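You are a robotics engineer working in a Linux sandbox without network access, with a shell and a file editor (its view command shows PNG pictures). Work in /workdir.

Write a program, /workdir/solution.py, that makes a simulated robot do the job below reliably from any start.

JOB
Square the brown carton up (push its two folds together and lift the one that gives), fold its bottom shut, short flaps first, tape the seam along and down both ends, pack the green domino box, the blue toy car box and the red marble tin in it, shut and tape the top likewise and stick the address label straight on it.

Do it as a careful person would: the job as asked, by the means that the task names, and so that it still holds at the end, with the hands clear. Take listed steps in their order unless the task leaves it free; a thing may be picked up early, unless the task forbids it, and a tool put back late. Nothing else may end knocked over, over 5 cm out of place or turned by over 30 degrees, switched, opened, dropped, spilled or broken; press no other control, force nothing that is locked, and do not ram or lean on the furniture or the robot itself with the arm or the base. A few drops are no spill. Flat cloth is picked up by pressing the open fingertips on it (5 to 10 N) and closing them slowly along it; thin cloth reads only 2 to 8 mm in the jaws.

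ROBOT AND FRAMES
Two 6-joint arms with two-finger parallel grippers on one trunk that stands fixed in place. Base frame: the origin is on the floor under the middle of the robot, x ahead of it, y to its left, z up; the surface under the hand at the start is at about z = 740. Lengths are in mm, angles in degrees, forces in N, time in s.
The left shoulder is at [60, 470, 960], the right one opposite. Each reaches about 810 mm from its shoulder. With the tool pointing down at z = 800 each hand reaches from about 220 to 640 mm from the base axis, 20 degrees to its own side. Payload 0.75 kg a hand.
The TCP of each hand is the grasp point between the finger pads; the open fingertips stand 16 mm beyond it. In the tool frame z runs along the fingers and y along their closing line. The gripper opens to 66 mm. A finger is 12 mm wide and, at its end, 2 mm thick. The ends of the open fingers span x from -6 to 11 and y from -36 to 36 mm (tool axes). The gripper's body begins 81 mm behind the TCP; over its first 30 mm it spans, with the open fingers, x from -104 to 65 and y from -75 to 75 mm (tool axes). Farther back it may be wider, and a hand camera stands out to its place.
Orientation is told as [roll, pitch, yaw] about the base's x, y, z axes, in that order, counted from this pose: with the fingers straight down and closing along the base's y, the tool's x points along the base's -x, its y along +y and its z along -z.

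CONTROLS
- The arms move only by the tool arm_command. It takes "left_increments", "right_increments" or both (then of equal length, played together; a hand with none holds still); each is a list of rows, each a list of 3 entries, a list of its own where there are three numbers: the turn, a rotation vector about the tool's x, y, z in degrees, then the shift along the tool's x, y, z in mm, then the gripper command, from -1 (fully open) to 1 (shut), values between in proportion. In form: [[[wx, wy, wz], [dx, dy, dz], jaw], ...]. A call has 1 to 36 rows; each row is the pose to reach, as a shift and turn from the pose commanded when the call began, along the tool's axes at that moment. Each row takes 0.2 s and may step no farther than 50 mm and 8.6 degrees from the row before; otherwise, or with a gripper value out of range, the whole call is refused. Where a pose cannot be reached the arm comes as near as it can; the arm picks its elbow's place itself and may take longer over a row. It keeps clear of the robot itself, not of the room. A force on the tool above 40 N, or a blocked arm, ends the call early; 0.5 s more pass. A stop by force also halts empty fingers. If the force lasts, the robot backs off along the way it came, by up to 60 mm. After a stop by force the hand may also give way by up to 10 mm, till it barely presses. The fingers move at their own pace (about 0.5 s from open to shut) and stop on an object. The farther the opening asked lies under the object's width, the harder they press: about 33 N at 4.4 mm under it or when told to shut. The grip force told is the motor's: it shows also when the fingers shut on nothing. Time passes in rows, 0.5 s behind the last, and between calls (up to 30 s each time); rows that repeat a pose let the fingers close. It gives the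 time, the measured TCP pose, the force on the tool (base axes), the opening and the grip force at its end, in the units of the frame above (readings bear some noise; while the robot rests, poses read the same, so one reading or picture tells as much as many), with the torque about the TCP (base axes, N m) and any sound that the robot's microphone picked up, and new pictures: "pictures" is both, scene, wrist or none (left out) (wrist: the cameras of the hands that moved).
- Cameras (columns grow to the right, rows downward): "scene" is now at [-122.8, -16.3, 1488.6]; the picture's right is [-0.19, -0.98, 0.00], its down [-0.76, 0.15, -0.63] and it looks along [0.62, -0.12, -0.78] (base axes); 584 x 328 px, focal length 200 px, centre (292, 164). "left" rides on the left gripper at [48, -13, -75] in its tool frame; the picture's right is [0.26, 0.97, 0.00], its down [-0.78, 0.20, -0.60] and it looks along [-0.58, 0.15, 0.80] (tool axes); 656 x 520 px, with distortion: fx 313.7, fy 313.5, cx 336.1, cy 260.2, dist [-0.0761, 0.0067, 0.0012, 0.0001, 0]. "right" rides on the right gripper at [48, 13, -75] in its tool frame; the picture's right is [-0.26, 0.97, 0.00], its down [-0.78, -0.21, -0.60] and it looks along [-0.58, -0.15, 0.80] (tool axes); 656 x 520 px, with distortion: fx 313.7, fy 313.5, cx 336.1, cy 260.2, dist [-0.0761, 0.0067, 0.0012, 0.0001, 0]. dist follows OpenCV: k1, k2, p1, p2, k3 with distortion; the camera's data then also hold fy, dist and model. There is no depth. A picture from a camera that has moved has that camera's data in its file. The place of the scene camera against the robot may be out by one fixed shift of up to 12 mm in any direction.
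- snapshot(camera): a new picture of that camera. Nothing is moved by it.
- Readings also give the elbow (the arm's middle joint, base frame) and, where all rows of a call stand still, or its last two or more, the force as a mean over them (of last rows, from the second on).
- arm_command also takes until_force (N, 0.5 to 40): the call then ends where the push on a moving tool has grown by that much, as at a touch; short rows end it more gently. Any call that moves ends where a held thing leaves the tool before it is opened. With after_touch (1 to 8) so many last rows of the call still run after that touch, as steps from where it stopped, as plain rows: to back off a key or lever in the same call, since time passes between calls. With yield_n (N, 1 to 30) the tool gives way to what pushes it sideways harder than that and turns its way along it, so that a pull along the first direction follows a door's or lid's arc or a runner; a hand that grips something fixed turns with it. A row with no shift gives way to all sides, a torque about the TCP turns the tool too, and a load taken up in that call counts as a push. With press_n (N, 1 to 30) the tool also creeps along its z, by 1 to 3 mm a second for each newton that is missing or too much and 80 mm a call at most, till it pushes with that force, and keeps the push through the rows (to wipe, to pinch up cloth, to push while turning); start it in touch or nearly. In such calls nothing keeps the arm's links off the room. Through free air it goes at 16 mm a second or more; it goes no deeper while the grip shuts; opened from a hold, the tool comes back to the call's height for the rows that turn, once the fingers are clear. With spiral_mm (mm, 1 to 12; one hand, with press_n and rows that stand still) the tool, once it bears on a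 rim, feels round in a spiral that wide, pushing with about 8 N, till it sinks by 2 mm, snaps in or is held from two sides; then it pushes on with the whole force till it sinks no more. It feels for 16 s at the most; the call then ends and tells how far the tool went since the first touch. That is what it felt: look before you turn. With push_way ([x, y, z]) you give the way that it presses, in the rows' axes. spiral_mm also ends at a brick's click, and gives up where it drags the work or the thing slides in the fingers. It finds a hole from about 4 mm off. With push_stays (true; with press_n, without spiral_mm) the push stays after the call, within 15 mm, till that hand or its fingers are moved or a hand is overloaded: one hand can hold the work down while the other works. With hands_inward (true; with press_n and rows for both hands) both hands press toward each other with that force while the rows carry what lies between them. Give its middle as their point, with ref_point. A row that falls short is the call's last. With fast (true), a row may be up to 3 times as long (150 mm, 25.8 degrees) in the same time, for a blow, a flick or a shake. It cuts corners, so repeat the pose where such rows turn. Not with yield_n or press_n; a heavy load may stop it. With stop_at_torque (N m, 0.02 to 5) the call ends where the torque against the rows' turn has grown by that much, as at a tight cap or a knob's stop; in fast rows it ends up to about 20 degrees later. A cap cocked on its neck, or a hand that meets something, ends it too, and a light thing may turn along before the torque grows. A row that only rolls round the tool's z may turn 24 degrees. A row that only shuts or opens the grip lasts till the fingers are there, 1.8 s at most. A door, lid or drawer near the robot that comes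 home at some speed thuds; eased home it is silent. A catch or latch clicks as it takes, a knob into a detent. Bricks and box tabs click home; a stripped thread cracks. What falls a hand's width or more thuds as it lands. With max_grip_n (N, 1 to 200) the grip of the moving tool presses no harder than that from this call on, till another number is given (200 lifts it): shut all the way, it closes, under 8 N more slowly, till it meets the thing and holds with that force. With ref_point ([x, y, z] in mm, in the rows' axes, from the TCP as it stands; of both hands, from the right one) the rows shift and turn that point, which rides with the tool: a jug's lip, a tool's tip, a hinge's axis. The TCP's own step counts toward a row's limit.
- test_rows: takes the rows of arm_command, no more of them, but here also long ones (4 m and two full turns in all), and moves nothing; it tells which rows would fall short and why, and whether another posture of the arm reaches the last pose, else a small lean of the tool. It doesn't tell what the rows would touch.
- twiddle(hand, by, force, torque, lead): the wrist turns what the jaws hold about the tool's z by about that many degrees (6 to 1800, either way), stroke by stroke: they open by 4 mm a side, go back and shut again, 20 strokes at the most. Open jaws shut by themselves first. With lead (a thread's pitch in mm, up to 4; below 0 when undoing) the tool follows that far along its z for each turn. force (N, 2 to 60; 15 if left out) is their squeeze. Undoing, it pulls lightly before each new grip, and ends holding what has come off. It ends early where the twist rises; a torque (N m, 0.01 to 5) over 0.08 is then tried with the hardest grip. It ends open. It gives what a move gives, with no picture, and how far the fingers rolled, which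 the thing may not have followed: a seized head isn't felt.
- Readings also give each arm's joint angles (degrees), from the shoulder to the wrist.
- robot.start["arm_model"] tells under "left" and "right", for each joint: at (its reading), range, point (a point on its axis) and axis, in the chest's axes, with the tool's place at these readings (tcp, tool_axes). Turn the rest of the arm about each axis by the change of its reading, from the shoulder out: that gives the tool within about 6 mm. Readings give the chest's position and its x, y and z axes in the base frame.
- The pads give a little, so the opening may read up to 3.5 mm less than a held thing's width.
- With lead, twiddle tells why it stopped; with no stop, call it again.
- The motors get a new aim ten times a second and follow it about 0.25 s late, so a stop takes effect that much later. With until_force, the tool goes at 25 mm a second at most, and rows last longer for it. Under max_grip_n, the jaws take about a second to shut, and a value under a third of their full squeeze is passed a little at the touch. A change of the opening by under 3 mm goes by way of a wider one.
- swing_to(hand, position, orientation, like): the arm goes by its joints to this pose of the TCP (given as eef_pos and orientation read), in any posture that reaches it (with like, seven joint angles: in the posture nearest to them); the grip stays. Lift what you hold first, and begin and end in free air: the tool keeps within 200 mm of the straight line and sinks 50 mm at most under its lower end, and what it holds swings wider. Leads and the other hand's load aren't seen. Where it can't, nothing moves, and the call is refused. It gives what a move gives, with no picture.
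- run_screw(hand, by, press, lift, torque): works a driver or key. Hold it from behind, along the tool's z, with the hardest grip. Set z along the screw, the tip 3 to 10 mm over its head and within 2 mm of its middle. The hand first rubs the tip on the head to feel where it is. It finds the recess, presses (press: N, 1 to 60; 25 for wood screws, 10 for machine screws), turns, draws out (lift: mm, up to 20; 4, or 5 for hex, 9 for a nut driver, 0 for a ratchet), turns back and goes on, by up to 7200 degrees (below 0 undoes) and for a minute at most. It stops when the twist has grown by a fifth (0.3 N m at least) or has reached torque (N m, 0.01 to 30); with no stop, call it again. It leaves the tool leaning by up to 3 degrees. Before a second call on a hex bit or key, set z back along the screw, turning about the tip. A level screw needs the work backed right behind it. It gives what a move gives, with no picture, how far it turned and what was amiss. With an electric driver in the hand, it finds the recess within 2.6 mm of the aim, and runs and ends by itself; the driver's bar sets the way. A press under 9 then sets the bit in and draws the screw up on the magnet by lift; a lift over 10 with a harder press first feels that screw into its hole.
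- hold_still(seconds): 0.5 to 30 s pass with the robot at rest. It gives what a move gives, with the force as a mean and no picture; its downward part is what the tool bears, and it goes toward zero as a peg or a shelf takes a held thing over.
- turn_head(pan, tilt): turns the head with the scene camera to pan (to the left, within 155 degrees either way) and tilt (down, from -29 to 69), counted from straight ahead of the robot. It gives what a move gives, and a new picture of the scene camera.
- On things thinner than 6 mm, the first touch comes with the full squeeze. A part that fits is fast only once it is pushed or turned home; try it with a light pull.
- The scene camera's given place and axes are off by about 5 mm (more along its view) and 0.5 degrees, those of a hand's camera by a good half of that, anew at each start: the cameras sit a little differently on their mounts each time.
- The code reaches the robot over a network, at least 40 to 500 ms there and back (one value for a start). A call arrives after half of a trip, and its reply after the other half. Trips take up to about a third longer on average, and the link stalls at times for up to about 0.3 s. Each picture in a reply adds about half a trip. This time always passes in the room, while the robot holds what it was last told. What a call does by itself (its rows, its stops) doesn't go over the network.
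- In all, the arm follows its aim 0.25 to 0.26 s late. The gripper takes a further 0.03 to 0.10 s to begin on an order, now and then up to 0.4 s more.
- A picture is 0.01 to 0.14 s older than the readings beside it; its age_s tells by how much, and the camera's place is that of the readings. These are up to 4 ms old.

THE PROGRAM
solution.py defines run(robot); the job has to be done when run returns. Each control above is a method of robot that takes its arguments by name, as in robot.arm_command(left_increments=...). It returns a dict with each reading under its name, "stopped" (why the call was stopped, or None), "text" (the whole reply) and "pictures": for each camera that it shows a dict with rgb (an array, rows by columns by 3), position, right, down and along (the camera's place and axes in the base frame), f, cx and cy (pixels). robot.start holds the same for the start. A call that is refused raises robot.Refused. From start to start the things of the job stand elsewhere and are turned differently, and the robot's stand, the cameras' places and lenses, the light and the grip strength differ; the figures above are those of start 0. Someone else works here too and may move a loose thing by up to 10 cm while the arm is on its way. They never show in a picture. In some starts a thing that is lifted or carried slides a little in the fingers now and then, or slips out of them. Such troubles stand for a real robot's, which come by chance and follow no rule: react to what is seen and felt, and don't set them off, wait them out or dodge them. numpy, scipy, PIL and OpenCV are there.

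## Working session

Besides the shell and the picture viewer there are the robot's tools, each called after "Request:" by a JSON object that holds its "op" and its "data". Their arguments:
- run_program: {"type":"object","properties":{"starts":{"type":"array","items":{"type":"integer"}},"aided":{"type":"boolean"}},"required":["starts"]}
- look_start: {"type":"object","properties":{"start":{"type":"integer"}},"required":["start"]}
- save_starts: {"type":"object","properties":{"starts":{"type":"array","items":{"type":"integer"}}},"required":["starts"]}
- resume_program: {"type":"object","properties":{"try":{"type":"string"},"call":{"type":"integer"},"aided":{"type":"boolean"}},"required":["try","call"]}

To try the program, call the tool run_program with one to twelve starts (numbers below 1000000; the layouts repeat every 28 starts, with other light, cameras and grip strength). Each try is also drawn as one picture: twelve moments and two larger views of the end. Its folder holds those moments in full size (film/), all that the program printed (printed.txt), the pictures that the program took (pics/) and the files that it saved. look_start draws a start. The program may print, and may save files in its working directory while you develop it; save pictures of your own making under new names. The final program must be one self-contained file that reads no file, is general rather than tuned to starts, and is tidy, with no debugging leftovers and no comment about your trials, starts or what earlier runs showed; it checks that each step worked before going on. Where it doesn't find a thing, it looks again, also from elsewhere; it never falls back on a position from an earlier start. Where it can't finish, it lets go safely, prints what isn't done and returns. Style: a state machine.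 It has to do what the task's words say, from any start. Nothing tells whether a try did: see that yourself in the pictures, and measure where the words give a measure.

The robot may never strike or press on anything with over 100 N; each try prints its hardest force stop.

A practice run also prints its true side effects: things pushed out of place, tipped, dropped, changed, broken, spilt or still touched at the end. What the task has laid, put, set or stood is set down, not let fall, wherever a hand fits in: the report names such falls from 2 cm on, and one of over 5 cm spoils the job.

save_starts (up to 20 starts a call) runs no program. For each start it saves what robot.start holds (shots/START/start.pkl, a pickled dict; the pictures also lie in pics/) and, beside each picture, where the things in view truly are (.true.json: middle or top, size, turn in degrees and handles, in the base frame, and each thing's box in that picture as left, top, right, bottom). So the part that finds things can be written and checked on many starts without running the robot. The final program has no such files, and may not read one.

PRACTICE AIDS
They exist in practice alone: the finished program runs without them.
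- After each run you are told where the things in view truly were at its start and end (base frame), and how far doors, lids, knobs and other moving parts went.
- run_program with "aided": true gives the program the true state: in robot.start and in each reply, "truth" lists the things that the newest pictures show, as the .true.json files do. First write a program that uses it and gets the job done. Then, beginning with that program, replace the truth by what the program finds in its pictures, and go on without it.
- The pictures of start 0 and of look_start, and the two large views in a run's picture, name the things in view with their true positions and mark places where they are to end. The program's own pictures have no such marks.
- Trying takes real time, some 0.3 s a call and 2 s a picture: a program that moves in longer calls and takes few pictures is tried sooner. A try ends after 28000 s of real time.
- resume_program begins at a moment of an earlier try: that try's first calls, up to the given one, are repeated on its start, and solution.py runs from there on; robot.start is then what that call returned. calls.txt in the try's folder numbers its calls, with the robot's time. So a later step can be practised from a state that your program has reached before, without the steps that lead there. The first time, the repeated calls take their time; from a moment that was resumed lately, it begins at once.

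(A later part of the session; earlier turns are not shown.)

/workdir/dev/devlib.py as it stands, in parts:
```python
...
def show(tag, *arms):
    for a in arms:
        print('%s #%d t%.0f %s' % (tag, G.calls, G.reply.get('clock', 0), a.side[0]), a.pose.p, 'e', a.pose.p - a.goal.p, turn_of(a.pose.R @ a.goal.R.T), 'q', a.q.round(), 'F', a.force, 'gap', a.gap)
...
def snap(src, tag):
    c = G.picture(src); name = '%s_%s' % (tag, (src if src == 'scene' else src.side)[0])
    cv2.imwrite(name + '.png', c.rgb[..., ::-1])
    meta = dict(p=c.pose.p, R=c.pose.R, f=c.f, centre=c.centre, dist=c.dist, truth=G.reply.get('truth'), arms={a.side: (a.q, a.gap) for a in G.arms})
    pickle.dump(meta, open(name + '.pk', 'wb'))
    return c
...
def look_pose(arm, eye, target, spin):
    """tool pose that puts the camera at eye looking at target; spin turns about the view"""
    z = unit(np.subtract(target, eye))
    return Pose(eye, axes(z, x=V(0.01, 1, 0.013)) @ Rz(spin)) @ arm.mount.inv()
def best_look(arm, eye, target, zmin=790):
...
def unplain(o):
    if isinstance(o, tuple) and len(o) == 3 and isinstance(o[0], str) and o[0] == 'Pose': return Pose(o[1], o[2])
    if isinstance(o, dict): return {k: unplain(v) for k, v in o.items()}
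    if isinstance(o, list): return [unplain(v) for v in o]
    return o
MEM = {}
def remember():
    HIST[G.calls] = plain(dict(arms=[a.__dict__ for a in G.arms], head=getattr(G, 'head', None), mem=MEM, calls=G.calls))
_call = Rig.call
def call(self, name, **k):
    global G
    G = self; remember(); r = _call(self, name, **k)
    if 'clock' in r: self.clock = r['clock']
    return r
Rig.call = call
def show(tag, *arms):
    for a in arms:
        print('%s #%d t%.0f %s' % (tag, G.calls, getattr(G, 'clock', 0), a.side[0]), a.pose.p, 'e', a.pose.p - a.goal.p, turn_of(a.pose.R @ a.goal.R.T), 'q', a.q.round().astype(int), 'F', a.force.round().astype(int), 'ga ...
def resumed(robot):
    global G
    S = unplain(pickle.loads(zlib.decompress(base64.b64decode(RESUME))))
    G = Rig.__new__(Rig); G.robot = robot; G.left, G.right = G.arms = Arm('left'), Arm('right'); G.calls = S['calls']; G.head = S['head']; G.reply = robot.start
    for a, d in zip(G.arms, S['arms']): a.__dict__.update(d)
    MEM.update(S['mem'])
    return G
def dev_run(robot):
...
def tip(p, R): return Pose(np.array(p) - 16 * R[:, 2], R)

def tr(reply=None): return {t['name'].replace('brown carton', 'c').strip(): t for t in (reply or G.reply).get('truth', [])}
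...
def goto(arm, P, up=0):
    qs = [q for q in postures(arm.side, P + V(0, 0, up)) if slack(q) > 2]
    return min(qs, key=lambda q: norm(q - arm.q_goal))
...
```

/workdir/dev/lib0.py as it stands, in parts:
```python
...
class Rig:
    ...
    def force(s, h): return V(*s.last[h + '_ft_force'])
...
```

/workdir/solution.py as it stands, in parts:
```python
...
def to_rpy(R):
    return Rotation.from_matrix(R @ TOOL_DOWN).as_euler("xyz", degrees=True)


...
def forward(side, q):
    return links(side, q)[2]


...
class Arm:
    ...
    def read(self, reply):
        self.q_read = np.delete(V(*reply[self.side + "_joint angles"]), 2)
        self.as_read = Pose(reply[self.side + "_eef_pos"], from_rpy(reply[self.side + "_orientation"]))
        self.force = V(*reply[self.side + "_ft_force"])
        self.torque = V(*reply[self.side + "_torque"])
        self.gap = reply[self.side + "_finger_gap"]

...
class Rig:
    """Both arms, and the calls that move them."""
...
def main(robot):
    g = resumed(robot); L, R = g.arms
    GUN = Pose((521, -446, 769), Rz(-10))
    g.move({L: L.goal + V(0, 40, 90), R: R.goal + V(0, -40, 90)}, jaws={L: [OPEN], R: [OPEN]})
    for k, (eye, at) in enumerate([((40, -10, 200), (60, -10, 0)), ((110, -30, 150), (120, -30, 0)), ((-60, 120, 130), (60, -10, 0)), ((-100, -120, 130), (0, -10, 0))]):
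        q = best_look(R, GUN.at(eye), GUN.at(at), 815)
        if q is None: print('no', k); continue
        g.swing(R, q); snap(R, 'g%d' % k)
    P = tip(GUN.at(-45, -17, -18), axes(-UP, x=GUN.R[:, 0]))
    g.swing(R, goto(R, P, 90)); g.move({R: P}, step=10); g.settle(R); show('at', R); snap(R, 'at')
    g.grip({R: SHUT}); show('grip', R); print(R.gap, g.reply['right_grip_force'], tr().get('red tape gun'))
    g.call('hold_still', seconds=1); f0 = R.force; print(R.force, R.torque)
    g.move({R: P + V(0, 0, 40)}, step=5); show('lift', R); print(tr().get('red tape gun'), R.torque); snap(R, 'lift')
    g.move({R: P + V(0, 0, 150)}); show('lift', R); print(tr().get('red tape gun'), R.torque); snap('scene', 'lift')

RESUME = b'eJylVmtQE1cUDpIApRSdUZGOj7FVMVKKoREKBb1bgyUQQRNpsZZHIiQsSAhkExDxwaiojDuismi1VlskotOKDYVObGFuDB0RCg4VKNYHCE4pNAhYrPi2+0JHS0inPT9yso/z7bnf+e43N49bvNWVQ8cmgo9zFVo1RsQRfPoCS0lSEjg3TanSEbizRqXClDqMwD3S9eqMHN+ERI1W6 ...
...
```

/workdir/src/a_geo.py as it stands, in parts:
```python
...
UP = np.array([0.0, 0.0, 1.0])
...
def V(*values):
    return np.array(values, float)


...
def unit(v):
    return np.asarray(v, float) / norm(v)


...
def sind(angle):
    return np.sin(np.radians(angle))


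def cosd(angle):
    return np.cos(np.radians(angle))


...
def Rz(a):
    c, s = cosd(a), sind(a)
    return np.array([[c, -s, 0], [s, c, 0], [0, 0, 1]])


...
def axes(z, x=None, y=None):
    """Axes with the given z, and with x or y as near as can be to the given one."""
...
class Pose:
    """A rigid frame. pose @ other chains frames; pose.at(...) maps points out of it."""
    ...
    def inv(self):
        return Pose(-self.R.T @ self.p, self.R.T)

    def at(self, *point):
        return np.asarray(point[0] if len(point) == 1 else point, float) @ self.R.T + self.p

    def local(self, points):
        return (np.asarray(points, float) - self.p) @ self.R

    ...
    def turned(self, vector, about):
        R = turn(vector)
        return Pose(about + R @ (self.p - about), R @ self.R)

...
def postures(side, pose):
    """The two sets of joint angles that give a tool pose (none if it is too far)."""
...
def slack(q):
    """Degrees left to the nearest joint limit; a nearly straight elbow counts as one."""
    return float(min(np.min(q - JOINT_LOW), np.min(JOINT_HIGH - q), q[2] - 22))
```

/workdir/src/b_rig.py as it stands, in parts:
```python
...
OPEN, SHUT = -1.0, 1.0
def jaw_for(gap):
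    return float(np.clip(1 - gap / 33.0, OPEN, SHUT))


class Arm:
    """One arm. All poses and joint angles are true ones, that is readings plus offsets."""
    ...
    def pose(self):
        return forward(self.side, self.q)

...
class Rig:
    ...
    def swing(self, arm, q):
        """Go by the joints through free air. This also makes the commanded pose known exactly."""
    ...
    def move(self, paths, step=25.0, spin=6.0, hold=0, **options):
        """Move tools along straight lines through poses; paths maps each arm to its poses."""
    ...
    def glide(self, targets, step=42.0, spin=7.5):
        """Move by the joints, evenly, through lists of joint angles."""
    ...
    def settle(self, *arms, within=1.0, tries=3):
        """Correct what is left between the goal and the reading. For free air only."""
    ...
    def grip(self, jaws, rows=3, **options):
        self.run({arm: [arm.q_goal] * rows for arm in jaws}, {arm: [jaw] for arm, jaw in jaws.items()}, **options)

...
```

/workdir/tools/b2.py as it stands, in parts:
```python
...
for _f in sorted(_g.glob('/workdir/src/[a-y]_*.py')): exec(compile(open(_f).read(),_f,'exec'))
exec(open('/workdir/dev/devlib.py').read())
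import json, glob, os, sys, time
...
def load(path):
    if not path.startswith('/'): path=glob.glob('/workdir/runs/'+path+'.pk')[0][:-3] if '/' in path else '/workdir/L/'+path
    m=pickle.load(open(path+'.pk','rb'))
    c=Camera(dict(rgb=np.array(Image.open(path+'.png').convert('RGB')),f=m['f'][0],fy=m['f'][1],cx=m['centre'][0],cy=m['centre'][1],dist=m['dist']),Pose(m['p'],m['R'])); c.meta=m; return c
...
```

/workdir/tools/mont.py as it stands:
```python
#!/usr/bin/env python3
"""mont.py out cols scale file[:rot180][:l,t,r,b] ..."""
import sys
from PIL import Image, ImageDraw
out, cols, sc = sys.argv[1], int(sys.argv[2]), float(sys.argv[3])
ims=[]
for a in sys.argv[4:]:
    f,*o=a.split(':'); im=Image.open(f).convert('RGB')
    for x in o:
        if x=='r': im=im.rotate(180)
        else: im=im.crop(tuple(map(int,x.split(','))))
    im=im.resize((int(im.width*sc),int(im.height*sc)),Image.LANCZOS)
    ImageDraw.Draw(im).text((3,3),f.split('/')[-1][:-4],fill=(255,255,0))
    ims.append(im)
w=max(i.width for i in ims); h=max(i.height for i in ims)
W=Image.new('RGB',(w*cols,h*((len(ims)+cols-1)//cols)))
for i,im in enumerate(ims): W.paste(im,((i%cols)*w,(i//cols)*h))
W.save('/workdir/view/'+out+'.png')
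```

```bash
cd /workdir; tools/last 330; rm view/a.png; tools/mont.py a 3 .8 L/g?_r.png L/at_r.png L/lift_r.png
```

```text
18:56:40
/workdir/runs/030_start7
no 1
at #140 t294 r [ 475.  -455.5  767. ] e [ 1.2 -0.5 -0. ] [-0.1 -0.1 -0.2] q [   2   32  105    0   43 -168] F [ 2 -1  1] gap 66.3
grip #142 t296 r [ 473.8 -455.3  764.4] e [ 0.  -0.3 -2.6] [-0.  -0.3 -0.1] q [   2   32  105    0   43 -168] F [ 1 -1  2] gap 21.9
21.9 33.1 {'name': 'red tape gun', 'centre': [521.0, -446.0, 769.0], 'size': [307.0, 125.0, 58.0], 'yaw': -10.0, 'tilt': 0, 'foot_top_z': [740.0, 798.0], 'handles': [[426.0, -447.0, 769.0]]}
[ 0.  -0.9  2.5] [-0.  -0.1 -0.1]
lift #144 t301 r [ 470.4 -454.8  803.2] e [-3.3  0.1 -3.8] [0.3 0.8 0.1] q [   2   27  105    0   49 -168] F [ 0  0 -8] gap 22.0
{'name': 'red tape gun', 'centre': [520.0, -446.0, 798.0], 'size': [307.0, 125.0, 58.0], 'yaw': -10.0, 'tilt': 12, 'foot_top_z': [738.0, 859.0], 'handles': [[426.0, -447.0, 818.0]]} [0.  0.1 0. ]
lift #146 t303 r [ 471.6 -455.5  911.8] e [-2.1 -0.6 -5.2] [ 0.3  0.9 -0.1] q [   2   16   98    0   67 -168] F [ 0  0 -8] gap 22.0
{'name': 'red tape gun', 'centre': [520.0, -446.0, 898.0], 'size': [307.0, 125.0, 58.0], 'yaw': -10.0, 'tilt': 23, 'foot_top_z': [811.0, 985.0], 'handles': [[433.0, -448.0, 935.0]]} [ 0.   0.2 -0. ]
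```

View /workdir/view/a.png

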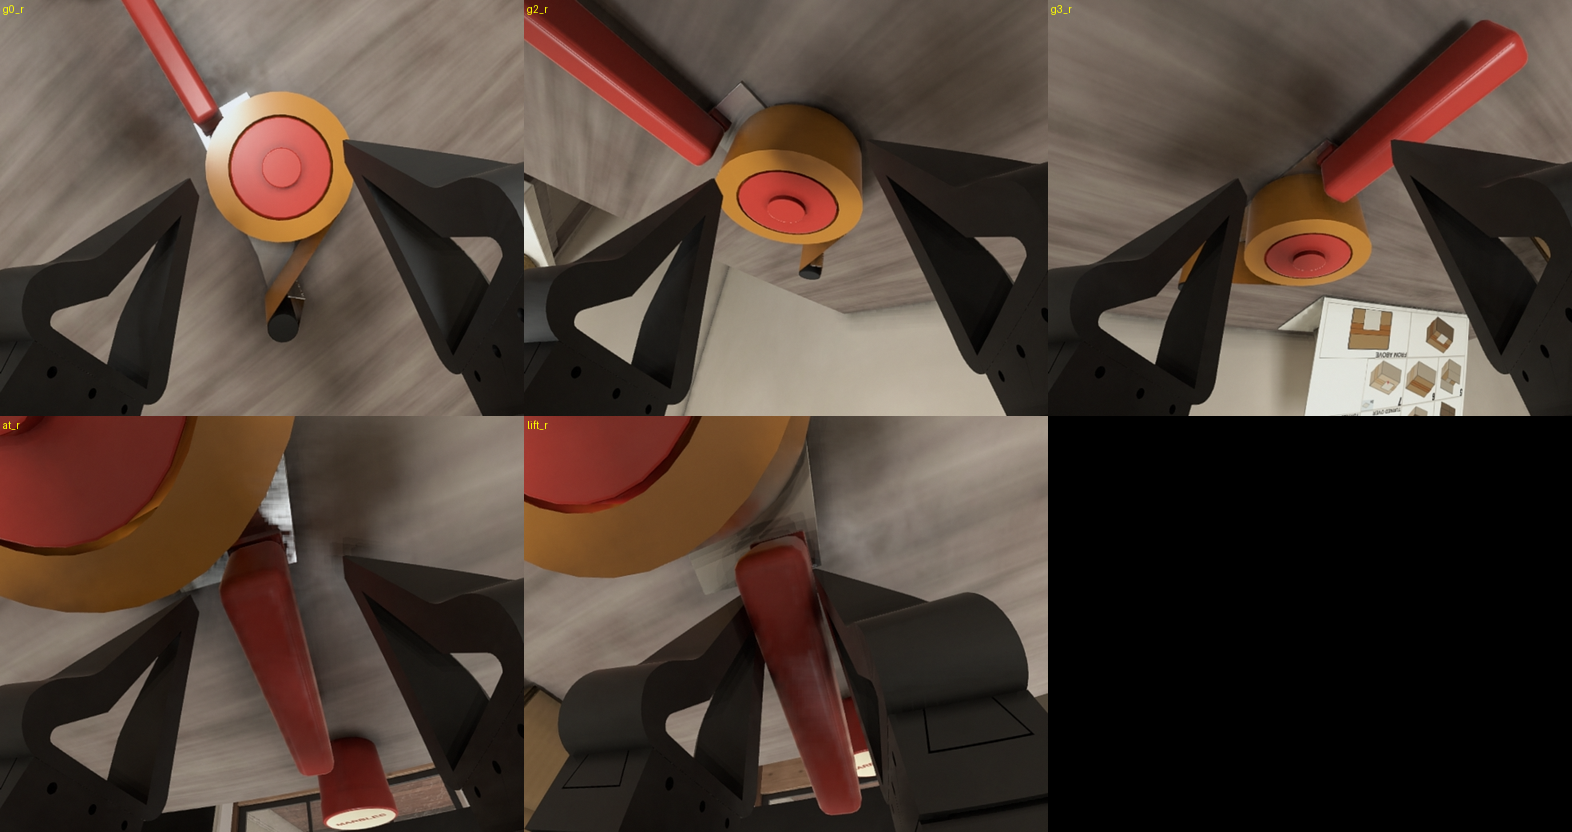

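```bash
cd /workdir; cat >> dev/devlib.py <<'E'
def gun_at(p, d, pitch):
    x = -(d * cosd(pitch) + UP * sind(pitch)); y = UP * cosd(pitch) - d * sind(pitch)
    Rg = np.column_stack([x, y, np.cross(x, y)]); return Pose(V(*p) - Rg @ V(143, -49, 0), Rg)
def repg(tag, arm):
    t = tr().get('red tape gun'); Gp = arm.pose @ MEM['gun']
    print(tag, '#%d' % G.calls, 'roller', Gp.at(143, -49, 0), 'F', arm.force.round(), 'gap', arm.gap, *(['err', Gp.local(t['centre']), Gp.local(t['handles'][0])] if t else []))
E
cat > dev/e14.py <<'E'
def main(robot):
    g = resumed(robot); L, R = g.arms
    GUN = Pose((521, -446, 769), Rz(-10))
    P = tip(GUN.at(-26, -17, -24), axes(GUN.R @ V(sind(30), 0, -cosd(30)), x=GUN.R[:, 0]))
    print(postures('right', P))
    q = [q for q in postures('right', P + V(-20, 0, 90)) if slack(q) > 2]; print(q)
    g.swing(R, max(q, key=lambda q: q[4])); g.grip({R: jaw_for(44)}); g.move({R: P}, step=10); g.settle(R); show('at', R); snap(R, 'at')
    g.grip({R: SHUT}); show('grip', R); MEM['gun'] = R.pose.inv() @ GUN; repg('grip', R)
    g.move({R: P + V(0, 0, 40)}, step=5); repg('lift', R)
    g.move({R: P + V(0, 0, 170)}); repg('lift', R); snap('scene', 'lift'); repg('lift', R)
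    d = V(-1, 0, 0); tool = lambda p, a: gun_at(p, d, a) @ MEM['gun'].inv()
    print([postures('right', tool((500, -290, 850), a)) for a in (0, 45, 90, 135)], R.q)
    g.glide({R: goto(R, tool((500, -290, 860), 20))}); repg('upright', R); snap('scene', 'up'); repg('upright', R)
E
tools/mk e14.py 030 137; sed -n 130,150p runs/030_start7/calls.txt | cut -c1-100
```

```text
030_start7
built 18:57:55
130 279.4 s swing_to
131 279.8 s snapshot
132 282.1 s swing_to
133 282.4 s snapshot
134 285.4 s swing_to
135 285.8 s snapshot
136 288.3 s swing_to
137 290.9 s arm_command
138 292.0 s arm_command
139 293.1 s arm_command
140 294.1 s arm_command
141 294.5 s snapshot
142 296.5 s arm_command
143 298.4 s hold_still
144 300.9 s arm_command
145 301.2 s snapshot
146 303.3 s arm_command
147 303.6 s snapshot
```

```bash
cd /workdir; tools/mk e14.py 030 135
```

```text
030_start7
built 18:58:04
```

Request:
{"op": "resume_program", "data": {"try": "030_start7", "call": 135, "aided": true}}

```text
start 7: the program ran to its end; ended at 309 s after 13 calls; force stops 0; side effects: pc gun is still touched; picture: runs/031_start7/film.png
truly, at the start (base frame, mm): brown carton middle [426.0, -65.0, 742.0], turned -90.0 degrees; green domino box middle [370.0, 183.0, 758.0], turned 28.0 degrees; brown carton inside top [381.0, -65.0, 828.0], turned -90.0 degrees; blue toy car box middle [471.0, 357.0, 760.0], turned -71.0 degrees; red marble tin middle [294.0, -446.0, 766.0], turned -81.0 degrees; address label middle [579.0, 170.0, 815.0], turned -119.0 degrees; brown carton front bottom flap middle [332.0, -65.0, 742.0], turned to 0.0 degrees (shut 90.0, open 0.0); brown carton left bottom flap middle [336.0, -29.0, 749.0], turned to 0.0 degrees (shut 90.0, open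 0.0); brown carton back bottom flap middle [332.0, -234.0, 752.0], turned to 0.0 degrees (shut 90.0, open 0.0); brown carton left wall middle [426.0, -30.0, 749.0], turned to 2.0 degrees (shut 90.0, open 0.0); brown carton back wall middle [425.0, -235.0, 752.0], turned to 178.0 degrees (shut 90.0, open 0.0); brown carton front top flap middle [520.0, -65.0, 742.0], turned to 0.0 degrees (shut 90.0, open 0.0); brown carton left top flap middle [516.0, -30.0, 749.0], turned to 0.0 degrees (shut 90.0, open 0.0); brown carton back top flap middle [519.0, -235.0, 752.0], turned to 0.0 degrees (shut 90.0, open 0.0); label feeder middle [607.0, 154.0, 777.0], turned -119.0 degrees; red tape gun middle [521.0, -446.0, 769.0], turned -10.0 degrees
truly, at the end (base frame, mm): brown carton middle [286.0, -50.0, 876.0], turned -90.0 degrees; green domino box middle [370.0, 183.0, 758.0], turned 28.0 degrees; brown carton inside top [373.0, -50.0, 921.0], turned -90.0 degrees; blue toy car box middle [471.0, 357.0, 760.0], turned -71.0 degrees; red marble tin middle [294.0, -446.0, 766.0], turned -81.0 degrees; address label middle [579.0, 170.0, 815.0], turned -119.0 degrees; red tape gun middle [384.0, -287.0, 957.0], turned 0.0 degrees; brown carton right wall middle [373.0, -175.0, 876.0], turned to 87.9 degrees (shut 90.0, open 0.0); brown carton left bottom flap middle [372.0, 29.0, 939.0], turned to 68.1 degrees (shut 90.0, open 0.0); brown carton right bottom flap middle [374.0, -134.0, 939.0], turned to 69.0 degrees (shut 90.0, open 0.0); brown carton front bottom flap middle [287.0, -50.0, 970.0], turned to 0.3 degrees (shut 90.0, open 0.0); brown carton back bottom flap middle [460.0, -56.0, 970.0], turned to 0.0 degrees (shut 90.0, open 0.0); brown carton left wall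 middle [373.0, 69.0, 876.0], turned to 87.9 degrees (shut 90.0, open 0.0); brown carton right top flap middle [373.0, -175.0, 787.0], turned to -0.0 degrees (shut 90.0, open 0.0); brown carton back wall middle [460.0, -56.0, 876.0], turned to 92.1 degrees (shut 90.0, open 0.0); brown carton front top flap middle [287.0, -50.0, 783.0], turned to 1.0 degrees (shut 90.0, open 0.0)
truly, parts that move: brown carton front bottom flap turns from 90 (shut) to 0 (open) degrees: 0 at the start, 0 to 0.3 on the way, 0.3 at the end; brown carton left bottom flap turns from 90 (shut) to 0 (open) degrees: 0 at the start, 0 to 68.1 on the way, 68.1 at the end; brown carton back bottom flap turns from 90 (shut) to 0 (open) degrees: 0 at the start, 0 to 0 on the way, 0 at the end; brown carton left wall turns from 90 (shut) to 0 (open) degrees: 2 at the start, 2 to 87.9 on the way, 87.9 at the end; brown carton back wall turns from 90 (shut) to 0 (open) degrees: 178 at the start, 92.1 to 178 on the way, 92.1 at the end; brown carton front top flap turns from 90 (shut) to 0 (open) degrees: 0 at the start, 0 to 1 on the way, 1 at the end; brown carton left top flap turns from 90 (shut) to 0 (open) degrees: 0 at the start, 0 to 0 on the way, 0 at the end; brown carton back top flap turns from 90 (shut) to 0 (open) degrees: 0 at the start, 0 to 1 on the way, 1 at the end
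```

```bash
cd /workdir; tools/last 430; rm view/a.png; tools/mont.py a 2 1 L/lift_s.png L/up_s.png
```

```text
18:59:08
/workdir/runs/031_start7
[array([   5.3,   27.3,  125.6, -104.8,    7.9,  -61.7]), array([  5.3,  27.3, 125.6,  75.2,  -7.9, 118.3])]
[array([   5.7,    9.4,  128.9,  -32.1,   14.7, -135.1]), array([  5.7,   9.4, 128.9, 147.9, -14.7,  44.9])]
at #141 t296 r [ 484.2 -455.6  757.8] e [-0.4  1.3 -1.1] [0.3 0.1 0.2] q [   5   27  126 -106    8  -61] F [0 0 1] gap 44.1
grip #143 t298 r [ 483.6 -455.5  757.4] e [-1.   1.4 -1.5] [0.3 0.3 0.2] q [   5   27  126 -104    7  -62] F [ 1 -1  2] gap 21.8
grip #143 roller [ 653.3 -519.1  769. ] F [ 1. -1.  2.] gap 21.8 err [-0.2  1.   0. ] [-93.7 -15.5   0. ]
lift #144 roller [ 651.9 -519.3  807.6] F [ 5. -1. -8.] gap 21.8 err [-0.6  1.6 -1.3] [-94.1 -15.5   0.4]
lift #145 roller [ 652.2 -517.5  933.7] F [-0. -0. -8.] gap 21.8 err [-0.9  1.8 -1. ] [-94.4 -15.3  -0.2]
lift #146 roller [ 652.2 -517.5  933.7] F [-0. -0. -8.] gap 21.8 err [-0.9  1.8 -1. ] [-94.4 -15.3   0.8]
[[array([  6.3,  33.3, 156.4, 125.5,  96. ,  82. ]), array([  6.3,  33.3, 156.4, -54.5, -96. , -98. ])], [array([   3.8,   -3.9,  134.4,   90.3,   57.5, -175. ]), array([  3.8,  -3.9, 134.4, -89.7, -57.5,   5. ])], [array([   2.2,   25.4,   79.7,   61.7,   80.4, -102.3]), array([   2.2,   25.4,   79.7, -118.3,  -80.4,   77.7])], []] [   5.6    2.6  119.3  -14.5   30.8 -154.3]
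upright #147 roller [ 502.4 -292.8  861.5] F [ 4.  1. -7.] gap 21.8 err [ 0.4  1.7 -4.2] [-92.9 -16.5  -3.2]
upright #148 roller [ 502.4 -292.8  861.5] F [ 4.  1. -7.] gap 21.8 err [-0.6  1.4 -4.2] [-94.2 -15.9  -3.2]
```

View /workdir/view/a.png

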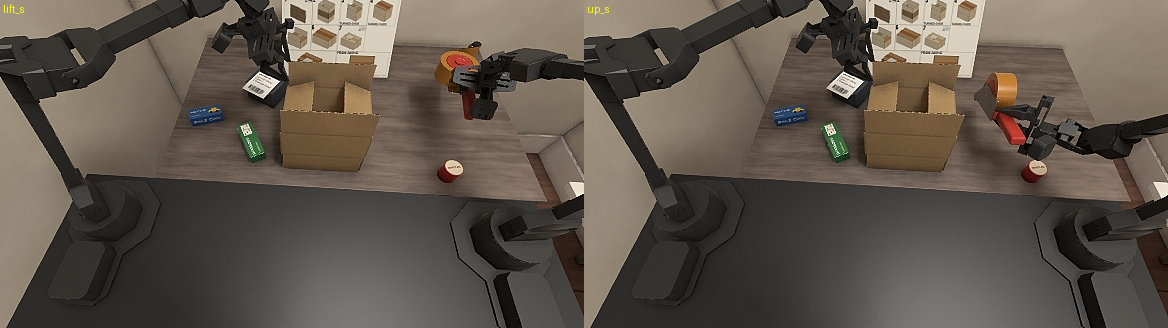

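```bash
cd /workdir; cat > dev/e15.py <<'E'
def main(robot):
    g = resumed(robot); L, R = g.arms
    d = V(-1, 0, 0); tool = lambda p, a: gun_at(p, d, a) @ MEM['gun'].inv()
    g.move({R: tool((560, -260, 860), 40)})
    for eye in ((540, -40, 900), (530, -20, 900), (530, 20, 920), (520, 50, 920)):
        best = None
        for spin in range(0, 360, 10):
            P = look_pose(L, V(*eye), V(570, -260, 790), spin)
            pts = np.array([P.at(p) for p in [(0, 40, 16), (0, -40, 16), (-115, 0, -120), (0, 0, -200)] + [(x, y, -81) for x in (-30, 65) for y in (-75, 75)]])
            ok = ((pts[:, 0] > 475) | (pts[:, 1] > 95) | (pts[:, 2] > 1025)).all() and pts[:, 2].min() > 830
            for q in postures('left', P)[:1]:
                if ok and slack(q) > 2: best = q
        if best is not None: break
    print(eye, best)
    g.swing(L, V(40, 20, 60, 0, 70, best[5])); g.swing(L, best); snap(L, 'a')
    g.move({R: tool((620, -260, 770), 40)}); g.settle(R); repg('over', R)
    for z in (755, 750, 745, 740):
        g.move({R: tool((620, -260, z), 40)}, step=4); repg('down', R)
    snap(L, 'b')
    for x in (600, 580, 560, 540):
        g.move({R: tool((x, -260, 742), 40)}, step=5); repg('drag', R)
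    snap(L, 'c'); snap('scene', 'c')
E
tools/mk e15.py 031 148
```

```text
031_start7
built 19:01:07
```

Request:
{"op": "resume_program", "data": {"try": "031_start7", "call": 148, "aided": true}}

```text
start 7: the program ran to its end; ended at 310 s after 1 calls; force stops 0; side effects: pc gun is still touched; picture: runs/032_start7/film.png
truly, at the start (base frame, mm): brown carton middle [426.0, -65.0, 742.0], turned -90.0 degrees; green domino box middle [370.0, 183.0, 758.0], turned 28.0 degrees; brown carton inside top [381.0, -65.0, 828.0], turned -90.0 degrees; blue toy car box middle [471.0, 357.0, 760.0], turned -71.0 degrees; red marble tin middle [294.0, -446.0, 766.0], turned -81.0 degrees; address label middle [579.0, 170.0, 815.0], turned -119.0 degrees; brown carton front bottom flap middle [332.0, -65.0, 742.0], turned to 0.0 degrees (shut 90.0, open 0.0); brown carton left bottom flap middle [336.0, -29.0, 749.0], turned to 0.0 degrees (shut 90.0, open 0.0); brown carton back bottom flap middle [332.0, -234.0, 752.0], turned to 0.0 degrees (shut 90.0, open 0.0); brown carton left wall middle [426.0, -30.0, 749.0], turned to 2.0 degrees (shut 90.0, open 0.0); brown carton back wall middle [425.0, -235.0, 752.0], turned to 178.0 degrees (shut 90.0, open 0.0); brown carton front top flap middle [520.0, -65.0, 742.0], turned to 0.0 degrees (shut 90.0, open 0.0); brown carton left top flap middle [516.0, -30.0, 749.0], turned to 0.0 degrees (shut 90.0, open 0.0); brown carton back top flap middle [519.0, -235.0, 752.0], turned to 0.0 degrees (shut 90.0, open 0.0); label feeder middle [607.0, 154.0, 777.0], turned -119.0 degrees; red tape gun middle [521.0, -446.0, 769.0], turned -10.0 degrees
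truly, at the end (base frame, mm): brown carton middle [286.0, -50.0, 876.0], turned -90.0 degrees; green domino box middle [370.0, 183.0, 758.0], turned 28.0 degrees; brown carton inside top [373.0, -50.0, 921.0], turned -90.0 degrees; blue toy car box middle [471.0, 357.0, 760.0], turned -71.0 degrees; red marble tin middle [294.0, -446.0, 766.0], turned -81.0 degrees; address label middle [579.0, 170.0, 815.0], turned -119.0 degrees; red tape gun middle [484.0, -258.0, 988.0], turned 0.0 degrees; brown carton left bottom flap middle [372.0, 29.0, 939.0], turned to 68.1 degrees (shut 90.0, open 0.0); brown carton right bottom flap middle [374.0, -134.0, 939.0], turned to 69.0 degrees (shut 90.0, open 0.0); brown carton right wall middle [373.0, -175.0, 876.0], turned to 87.9 degrees (shut 90.0, open 0.0); brown carton front bottom flap middle [287.0, -50.0, 970.0], turned to 0.3 degrees (shut 90.0, open 0.0); brown carton back bottom flap middle [460.0, -56.0, 970.0], turned to 0.0 degrees (shut 90.0, open 0.0); brown carton left wall middle [373.0, 69.0, 876.0], turned to 87.9 degrees (shut 90.0, open 0.0); brown carton back wall middle [460.0, -56.0, 876.0], turned to 92.1 degrees (shut 90.0, open 0.0); brown carton right top flap middle [373.0, -175.0, 787.0], turned to -0.0 degrees (shut 90.0, open 0.0); brown carton back top flap middle [459.0, -56.0, 783.0], turned to 1.0 degrees (shut 90.0, open 0.0)
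truly, parts that move: brown carton front bottom flap turns from 90 (shut) to 0 (open) degrees: 0 at the start, 0 to 0.3 on the way, 0.3 at the end; brown carton left bottom flap turns from 90 (shut) to 0 (open) degrees: 0 at the start, 0 to 68.1 on the way, 68.1 at the end; brown carton back bottom flap turns from 90 (shut) to 0 (open) degrees: 0 at the start, 0 to 0 on the way, 0 at the end; brown carton left wall turns from 90 (shut) to 0 (open) degrees: 2 at the start, 2 to 87.9 on the way, 87.9 at the end; brown carton back wall turns from 90 (shut) to 0 (open) degrees: 178 at the start, 92.1 to 178 on the way, 92.1 at the end; brown carton front top flap turns from 90 (shut) to 0 (open) degrees: 0 at the start, 0 to 1 on the way, 1 at the end; brown carton left top flap turns from 90 (shut) to 0 (open) degrees: 0 at the start, 0 to 0 on the way, 0 at the end; brown carton back top flap turns from 90 (shut) to 0 (open) degrees: 0 at the start, 0 to 1 on the way, 1 at the end
```

```bash
cd /workdir; tools/last 430; rm view/a.png; tools/mont.py a 2 1 L/[abc]_l.png L/c_s.png
```

```text
19:02:06
/workdir/runs/032_start7
(520, 50, 920) None
Traceback (most recent call last):
  File "solution.py", line 513, in dev_run
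    try: main(robot)
         ~~~~^^^^^^^
  File "solution.py", line 555, in main
    g.swing(L, V(40, 20, 60, 0, 70, best[5])); g.swing(L, best); snap(L, 'a')
                                    ~~~~^^^
TypeError: 'NoneType' object is not subscriptableTraceback (most recent call last):
  File "/workdir/tools/mont.py", line 8, in <module>
    f,*o=a.split(':'); im=Image.open(f).convert('RGB')
                          ~~~~~~~~~~^^^
    fp = builtins.open(filename, "rb")
FileNotFoundError: [Errno 2] No such file or directory: 'L/[abc]_l.png'
```

View /workdir/view/a.png

```text
The path /workdir/view/a.png does not exist. Please provide a valid path.
```

```bash
cd /workdir; cat > tools/dry <<'E'
#!/usr/bin/env python3
"""kinematic dry run of solution.py (resumed dev programs): catches code errors and unreachable poses"""
import os, sys, io, contextlib
os.makedirs('/tmp/dry', exist_ok=True); src = open('/workdir/solution.py').read(); os.chdir('/tmp/dry')
ns = {}; exec(compile(src, 'solution.py', 'exec'), ns); globals().update({k: v for k, v in ns.items() if not k.startswith('__')})
S = unplain(pickle.loads(zlib.decompress(base64.b64decode(RESUME))))
class Fake:
    Refused = RuntimeError
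    def __init__(s): s.q = {a['side']: a['q_read'] for a in S['arms']}; s.start = s.reply(); s.warn = set()
    def reply(s, cam=None):
        r = dict(stopped=None, text='', clock=0, truth=S.get('truth') or [], pictures={})
        G = ns.get('G')
        for i, h in enumerate(('left', 'right')):
            P = forward(h, s.q[h])
            r.update({h + '_joint angles': np.insert(s.q[h], 2, 0), h + '_eef_pos': P.p, h + '_orientation': to_rpy(P.R), h + '_ft_force': [0, 0, 0], h + '_torque': [0, 0, 0], h + '_finger_gap': 20, h + '_grip_force': 0})
        if cam: r['pictures'][cam] = dict(rgb=np.zeros((520, 656, 3), np.uint8), f=313, cx=328, cy=260, position=[0, 0, 1400], along=[0, 0, -1], right=[0, -1, 0])
        return r
    def snapshot(s, camera): return s.reply(camera)
    def __getattr__(s, n): return lambda **k: s.reply()
_send = Rig.send; _swing = Rig.swing; STAT = {}
def note(arm, q):
    st = STAT.setdefault(arm.side, dict(slack=999, q5=999)); st['slack'] = min(st['slack'], slack(q)); st['q5'] = min(st['q5'], abs(q[4]))
    if abs(q[4]) < 8 or slack(q) < 3: print('   !!', arm.side, 'call', ns['G'].calls, q.round())
def send(self, rows, options):
    for arm, r in rows.items():
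        note(arm, min((x[1] for x in r), key=lambda q: min(slack(q), abs(q[4]) - 5))); self.robot.q[arm.side] = r[-1][1] - arm.offsets
    return _send(self, rows, options)
def swing(self, arm, q): note(arm, q); self.robot.q[arm.side] = q - arm.offsets; return _swing(self, arm, q)
Rig.send = send; Rig.swing = swing
out = io.StringIO()
with contextlib.redirect_stdout(out): ns['run'](Fake())
L = [l for l in out.getvalue().split('\n') if l.strip()]
if 'v' not in sys.argv[1:]:
    k = [i for i, l in enumerate(L) if 'Traceback' in l or 'File "' in l]
    L = [l for l in L[:k[0] if k else None] if '!!' in l or l.startswith('D ')] + (L[max(k[0] - 1, 0):] if k else [])
print('\n'.join(l[:200] for l in L)); print('dry', {k: {a: round(b) for a, b in v.items()} for k, v in STAT.items()}, 'calls', ns['G'].calls)
E
chmod +x tools/dry
python3 - <<'E'
import re
s=open('/workdir/dev/devlib.py').read()
s=s.replace("mem=MEM, calls=G.calls))","mem=MEM, calls=G.calls, truth=list(SEEN.values())))").replace("MEM = {}\n","MEM = {}; SEEN = {}\n")
s=s.replace("    if 'clock' in r: self.clock = r['clock']\n","    if 'clock' in r: self.clock = r['clock']\n    SEEN.update({t['name']: t for t in r.get('truth', [])})\n")
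s=s.replace("    MEM.update(S['mem'])\n","    MEM.update(S['mem']); SEEN.update({t['name']: t for t in S.get('truth') or []})\n")
open('/workdir/dev/devlib.py','w').write(s)
s=open('/workdir/dev/e15.py').read()
a=s.index("    for eye in"); b=s.index("    g.move({R: tool((620, -260, 770)")
s=s[:a]+"    q = best_look(L, V(450, -50, 1120), V(600, -260, 770), 1025); print('D', q); g.swing(L, q); snap(L, 'a')\n"+s[b:]
open('/workdir/dev/e15.py','w').write(s)
E
tools/mk e15.py 031 148; tools/dry
```

```text
031_start7
built 19:02:28
D None
                                                                                 ~~~~~~~^^^^^^
  File "/workdir/tools/dry", line 28, in swing
    def swing(self, arm, q): note(arm, q); self.robot.q[arm.side] = q - arm.offsets; return _swing(self, arm, q)
                             ~~~~^^^^^^^^
  File "/workdir/tools/dry", line 22, in note
    st = STAT.setdefault(arm.side, dict(slack=999, q5=999)); st['slack'] = min(st['slack'], slack(q)); st['q5'] = min(st['q5'], abs(q[4]))
                                                                                            ~~~~~^^^
  File "solution.py", line 185, in slack
    return float(min(np.min(q - JOINT_LOW), np.min(JOINT_HIGH - q), q[2] - 22))
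                            ~~^~~~~~~~~~~
TypeError: unsupported operand type(s) for -: 'NoneType' and 'float'
dry {'right': {'slack': 29, 'q5': 63}, 'left': {'slack': 999, 'q5': 999}} calls 149
```

```bash
cd /workdir; python3 - <<'E'
s=open('/workdir/dev/e15.py').read()
s=s.replace("q = best_look(L, V(450, -50, 1120), V(600, -260, 770), 1025); print('D', q)","q = next(q for e in ((450, -20, 1120), (450, 20, 1120), (460, 50, 1100), (470, 90, 1080)) if (q := best_look(L, V(*e), V(600, -260, 770), 1020)) is not None); print('D', q, (forward('left', q) @ L.mount).p)")
open('/workdir/dev/e15.py','w').write(s)
E
tools/mk e15.py 031 148; tools/dry
```

```text
031_start7
built 19:02:45
Traceback (most recent call last):
  File "solution.py", line 514, in dev_run
    try: main(robot)
         ~~~~^^^^^^^
  File "solution.py", line 546, in main
    q = next(q for e in ((450, -20, 1120), (450, 20, 1120), (460, 50, 1100), (470, 90, 1080)) if (q := best_look(L, V(*e), V(600, -260, 770), 1020)) is not None); print('D', q, (forward('left', q) @ L
StopIteration
dry {'right': {'slack': 29, 'q5': 63}} calls 149
```

```bash
cd /workdir; python3 - <<'E'
s=open('/workdir/dev/e15.py').read()
s=s.replace("((450, -20, 1120), (450, 20, 1120), (460, 50, 1100), (470, 90, 1080))","((450, 20, 1150), (440, 60, 1160), (430, 100, 1170), (420, 140, 1170))")
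open('/workdir/dev/e15.py','w').write(s)
E
tools/mk e15.py 031 148; tools/dry; python3 -c "
exec(open('tools/b2.py').read())
import pickle
H=unplain(pickle.load(open('runs/031_start7/hist.pk','rb'))[148]); a=H['arms'][0]; print(a['mount'].p, a['mount'].R*100)
L=Arm('left'); L.__dict__.update(a)
for sp in range(0,360,30):
  P=look_pose(L,V(450,20,1150),V(600,-260,770),sp); print(sp,P.p,postures('left',P)[:1])
"
```

```text
031_start7
built 19:02:59
D [ 59.8  42.2  34.8 -38.   69.6 -86.7] [ 450.   20. 1150.]
dry {'right': {'slack': 29, 'q5': 56}, 'left': {'slack': 13, 'q5': 70}} calls 163
[ 46.1  -9.5 -74.4] [[ 25.7 -77.6 -57.6]
 [ 96.6  20.8  15.1]
 [  0.2 -59.6  80.3]]
0 [ 469.9  -31.6 1081.5] []
30 [ 470.4  -28.6 1079.5] []
60 [ 472.5  -25.8 1078.3] []
90 [ 475.8  -24.1 1078.3] []
120 [ 479.2  -23.9 1079.5] []
150 [ 481.9  -25.2 1081.5] [array([ 59.7,  36. ,  48.4, -42.2,  58.2, -88.7])]
180 [ 483.2  -27.7 1083.9] [array([ 56.8,  26.2,  71.6, -56.1,  29.7, -97.1])]
210 [ 482.8  -30.7 1085.9] [array([  50.9,   22.9,   81.3,  -69.1,    3.6, -109.1])]
240 [ 480.6  -33.4 1087. ] [array([43.8, 24.9, 79.1, 88.3, 21.1, 67.7])]
270 [ 477.4  -35.1 1087. ] [array([38.6, 31.7, 65. , 71.4, 45.1, 60.4])]
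300 [ 473.9  -35.3 1085.9] [array([36.7, 46.3, 33.3, 56.3, 71.8, 56.6])]
330 [ 471.2  -34.  1083.8] []
```

Request:
{"op": "resume_program", "data": {"try": "031_start7", "call": 148, "aided": true}}

```text
start 7: the program ran to its end; ended at 334 s after 18 calls; force stops 0; side effects: pc gun is still touched; picture: runs/033_start7/film.png
truly, at the start (base frame, mm): brown carton middle [426.0, -65.0, 742.0], turned -90.0 degrees; green domino box middle [370.0, 183.0, 758.0], turned 28.0 degrees; brown carton inside top [381.0, -65.0, 828.0], turned -90.0 degrees; blue toy car box middle [471.0, 357.0, 760.0], turned -71.0 degrees; red marble tin middle [294.0, -446.0, 766.0], turned -81.0 degrees; address label middle [579.0, 170.0, 815.0], turned -119.0 degrees; brown carton front bottom flap middle [332.0, -65.0, 742.0], turned to 0.0 degrees (shut 90.0, open 0.0); brown carton left bottom flap middle [336.0, -29.0, 749.0], turned to 0.0 degrees (shut 90.0, open 0.0); brown carton back bottom flap middle [332.0, -234.0, 752.0], turned to 0.0 degrees (shut 90.0, open 0.0); brown carton left wall middle [426.0, -30.0, 749.0], turned to 2.0 degrees (shut 90.0, open 0.0); brown carton back wall middle [425.0, -235.0, 752.0], turned to 178.0 degrees (shut 90.0, open 0.0); brown carton front top flap middle [520.0, -65.0, 742.0], turned to 0.0 degrees (shut 90.0, open 0.0); brown carton left top flap middle [516.0, -30.0, 749.0], turned to 0.0 degrees (shut 90.0, open 0.0); brown carton back top flap middle [519.0, -235.0, 752.0], turned to 0.0 degrees (shut 90.0, open 0.0); label feeder middle [607.0, 154.0, 777.0], turned -119.0 degrees; red tape gun middle [521.0, -446.0, 769.0], turned -10.0 degrees
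truly, at the end (base frame, mm): brown carton middle [286.0, -50.0, 876.0], turned -90.0 degrees; green domino box middle [370.0, 183.0, 758.0], turned 28.0 degrees; brown carton inside top [373.0, -50.0, 921.0], turned -90.0 degrees; blue toy car box middle [471.0, 357.0, 760.0], turned -71.0 degrees; red marble tin middle [294.0, -446.0, 766.0], turned -81.0 degrees; address label middle [579.0, 170.0, 815.0], turned -119.0 degrees; red tape gun middle [466.0, -257.0, 879.0], turned 1.0 degrees; brown carton right wall middle [373.0, -175.0, 876.0], turned to 87.9 degrees (shut 90.0, open 0.0); brown carton back bottom flap middle [460.0, -56.0, 970.0], turned to 0.0 degrees (shut 90.0, open 0.0); brown carton right bottom flap middle [374.0, -134.0, 939.0], turned to 69.0 degrees (shut 90.0, open 0.0); brown carton right top flap middle [373.0, -175.0, 787.0], turned to -0.0 degrees (shut 90.0, open 0.0); brown carton left bottom flap middle [372.0, 29.0, 939.0], turned to 68.1 degrees (shut 90.0, open 0.0); brown carton back wall middle [460.0, -56.0, 876.0], turned to 92.1 degrees (shut 90.0, open 0.0); brown carton back top flap middle [459.0, -56.0, 783.0], turned to 1.0 degrees (shut 90.0, open 0.0); brown carton front bottom flap middle [287.0, -50.0, 970.0], turned to 0.3 degrees (shut 90.0, open 0.0); brown carton front top flap middle [287.0, -50.0, 783.0], turned to 1.0 degrees (shut 90.0, open 0.0)
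truly, parts that move: brown carton front bottom flap turns from 90 (shut) to 0 (open) degrees: 0 at the start, 0 to 0.3 on the way, 0.3 at the end; brown carton left bottom flap turns from 90 (shut) to 0 (open) degrees: 0 at the start, 0 to 68.1 on the way, 68.1 at the end; brown carton back bottom flap turns from 90 (shut) to 0 (open) degrees: 0 at the start, 0 to 0 on the way, 0 at the end; brown carton left wall turns from 90 (shut) to 0 (open) degrees: 2 at the start, 2 to 87.9 on the way, 87.9 at the end; brown carton back wall turns from 90 (shut) to 0 (open) degrees: 178 at the start, 92.1 to 178 on the way, 92.1 at the end; brown carton front top flap turns from 90 (shut) to 0 (open) degrees: 0 at the start, 0 to 1 on the way, 1 at the end; brown carton left top flap turns from 90 (shut) to 0 (open) degrees: 0 at the start, 0 to 0 on the way, 0 at the end; brown carton back top flap turns from 90 (shut) to 0 (open) degrees: 0 at the start, 0 to 1 on the way, 1 at the end
```

```bash
cd /workdir; tools/last 430; rm -f view/a.png; tools/mont.py a 2 1 L/[abc]_l.png L/c_s.png
```

```text
19:04:05
/workdir/runs/033_start7
D [ 59.8  42.2  34.8 -38.   69.6 -86.7] [ 450.   20. 1150.]
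over #155 roller [ 618.  -258.2  770.1] F [ 7. -0. -7.] gap 22.0 err [ 0.5  1.9 -2.8] [-92.6 -16.5  -2.1]
down #156 roller [ 618.1 -257.3  755.5] F [ 1.  0. -1.] gap 22.0 err [ 0.8  1.9 -2.6] [-93.  -15.5  -2. ]
down #157 roller [ 617.6 -257.2  751.4] F [ 0.  0. -2.] gap 22.0 err [ 0.5  2.  -2.5] [-92.7 -16.1  -2. ]
down #158 roller [ 620.4 -258.2  750.8] F [-3.  0.  1.] gap 22.0 err [ 0.7  1.9 -2.8] [-92.9 -16.1  -2.2]
down #159 roller [ 623.1 -257.4  750.2] F [-4. -0.  4.] gap 22.0 err [-0.3  2.2 -3.3] [-92.9 -15.8  -2. ]
drag #161 roller [ 604.7 -259.   750.2] F [ 7. -0. -6.] gap 22.0 err [ 0.4  2.  -2.9] [-92.7 -16.1  -2.2]
drag #162 roller [ 586.1 -260.2  750.4] F [ 6.  0. -6.] gap 22.0 err [ 0.4  2.2 -3.6] [-93.6 -16.   -2.7]
drag #163 roller [ 565.4 -259.7  750.3] F [ 5.  1. -6.] gap 22.0 err [ 0.1  2.  -3.8] [-93.1 -15.6  -2.3]
drag #164 roller [ 546.5 -259.4  750.6] F [ 5.  0. -7.] gap 22.0 err [ 0.2  1.6 -3.4] [-93.  -16.1  -2.9]
```

View /workdir/view/a.png

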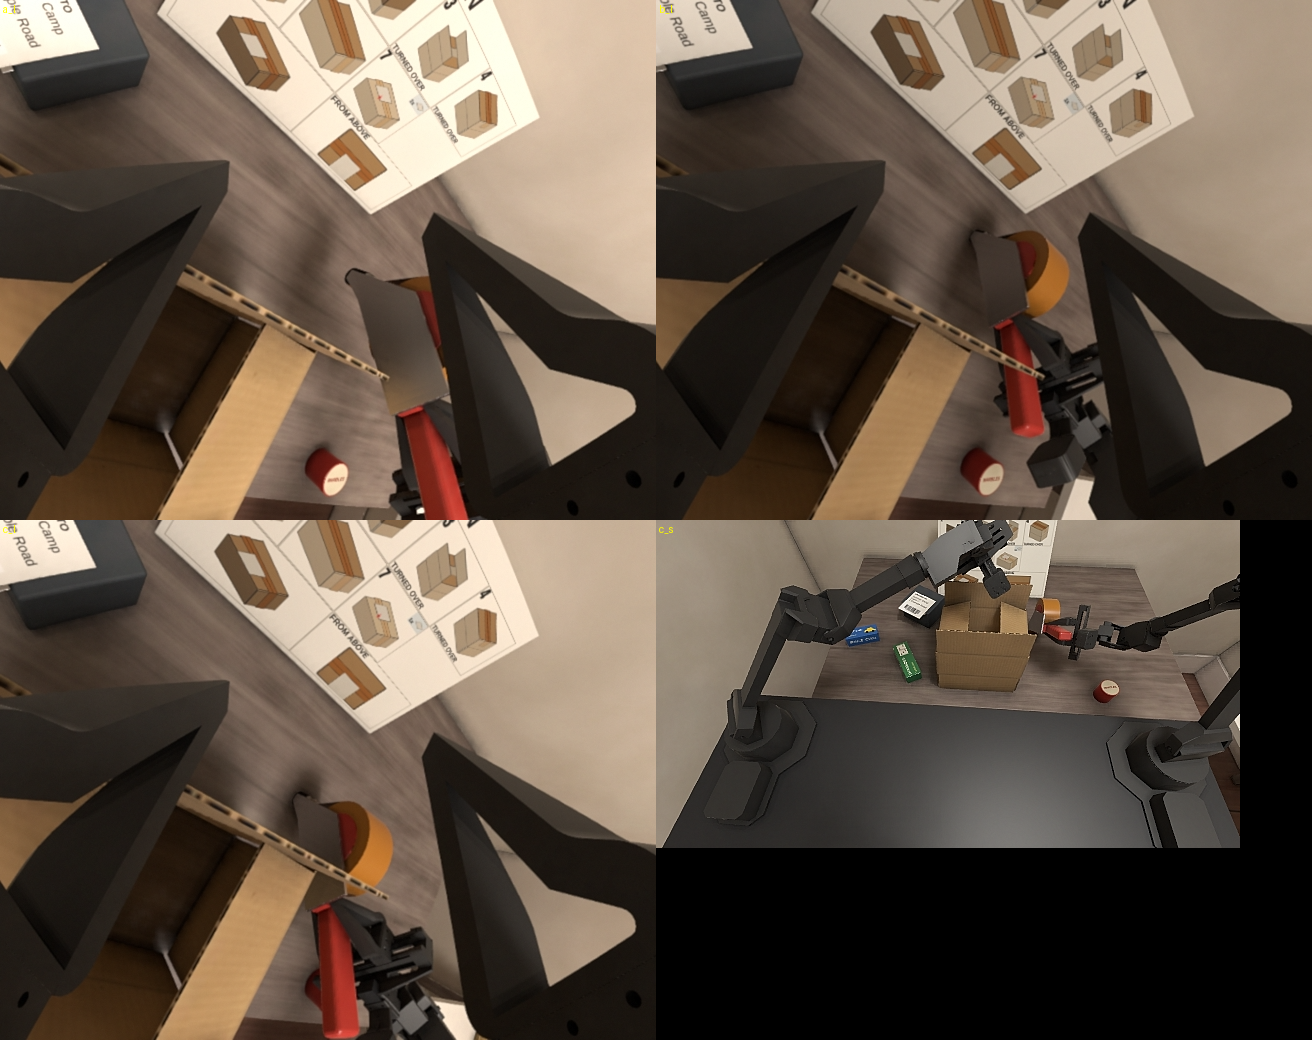

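```bash
cd /workdir; cat > dev/e16.py <<'E'
def main(robot):
    g = resumed(robot); L, R = g.arms
    g.move({R: R.goal + V(0, -30, 120)}); g.swing(L, V(20, 0, 90, 0, 60, 0))
    Gp = Pose((0, 0, 0), Rz(100)); Gp = Gp + (V(380, -30, 1130) - Gp.at(143, -49, 0)); P = Gp @ MEM['gun'].inv()
    g.swing(R, goto(R, P)); Gp = R.pose @ MEM['gun']; c = Gp.at(138, -42, 0)
    for k, d in enumerate([(.55, -.8, .25), (.95, -.1, .3), (.7, -.3, .65), (.8, .4, .3)]):
        best = None
        for spin in range(0, 360, 10):
            Q = look_pose(L, c + 165 * Gp.R @ unit(d), c, spin).turned((0, 0, 0), c)
            for q in postures('left', Q)[:1]:
                if slack(q) > 3 and q[4] > 10 and Q.p[2] > 1080 and (best is None or abs(q[3]) < abs(best[3])): best = q
        print('D', k, best)
        if best is not None: g.swing(L, best); snap(L, 'v%d' % k)
E
tools/mk e16.py 033 166; tools/dry
```

```text
033_start7
built 19:04:25
D 0 [  36.5   36.2   34.3   46.7   85.7 -133.5]
D 1 [ 54.8   3.5  83.   -2.7  43.2 -73.7]
D 2 [ 53.6  28.5  30.9  -0.6  90.4 -95.1]
D 3 [60.3 10.7 66.  -3.2 68.4 -6.6]
dry {'right': {'slack': 16, 'q5': 59}, 'left': {'slack': 9, 'q5': 43}} calls 177
```

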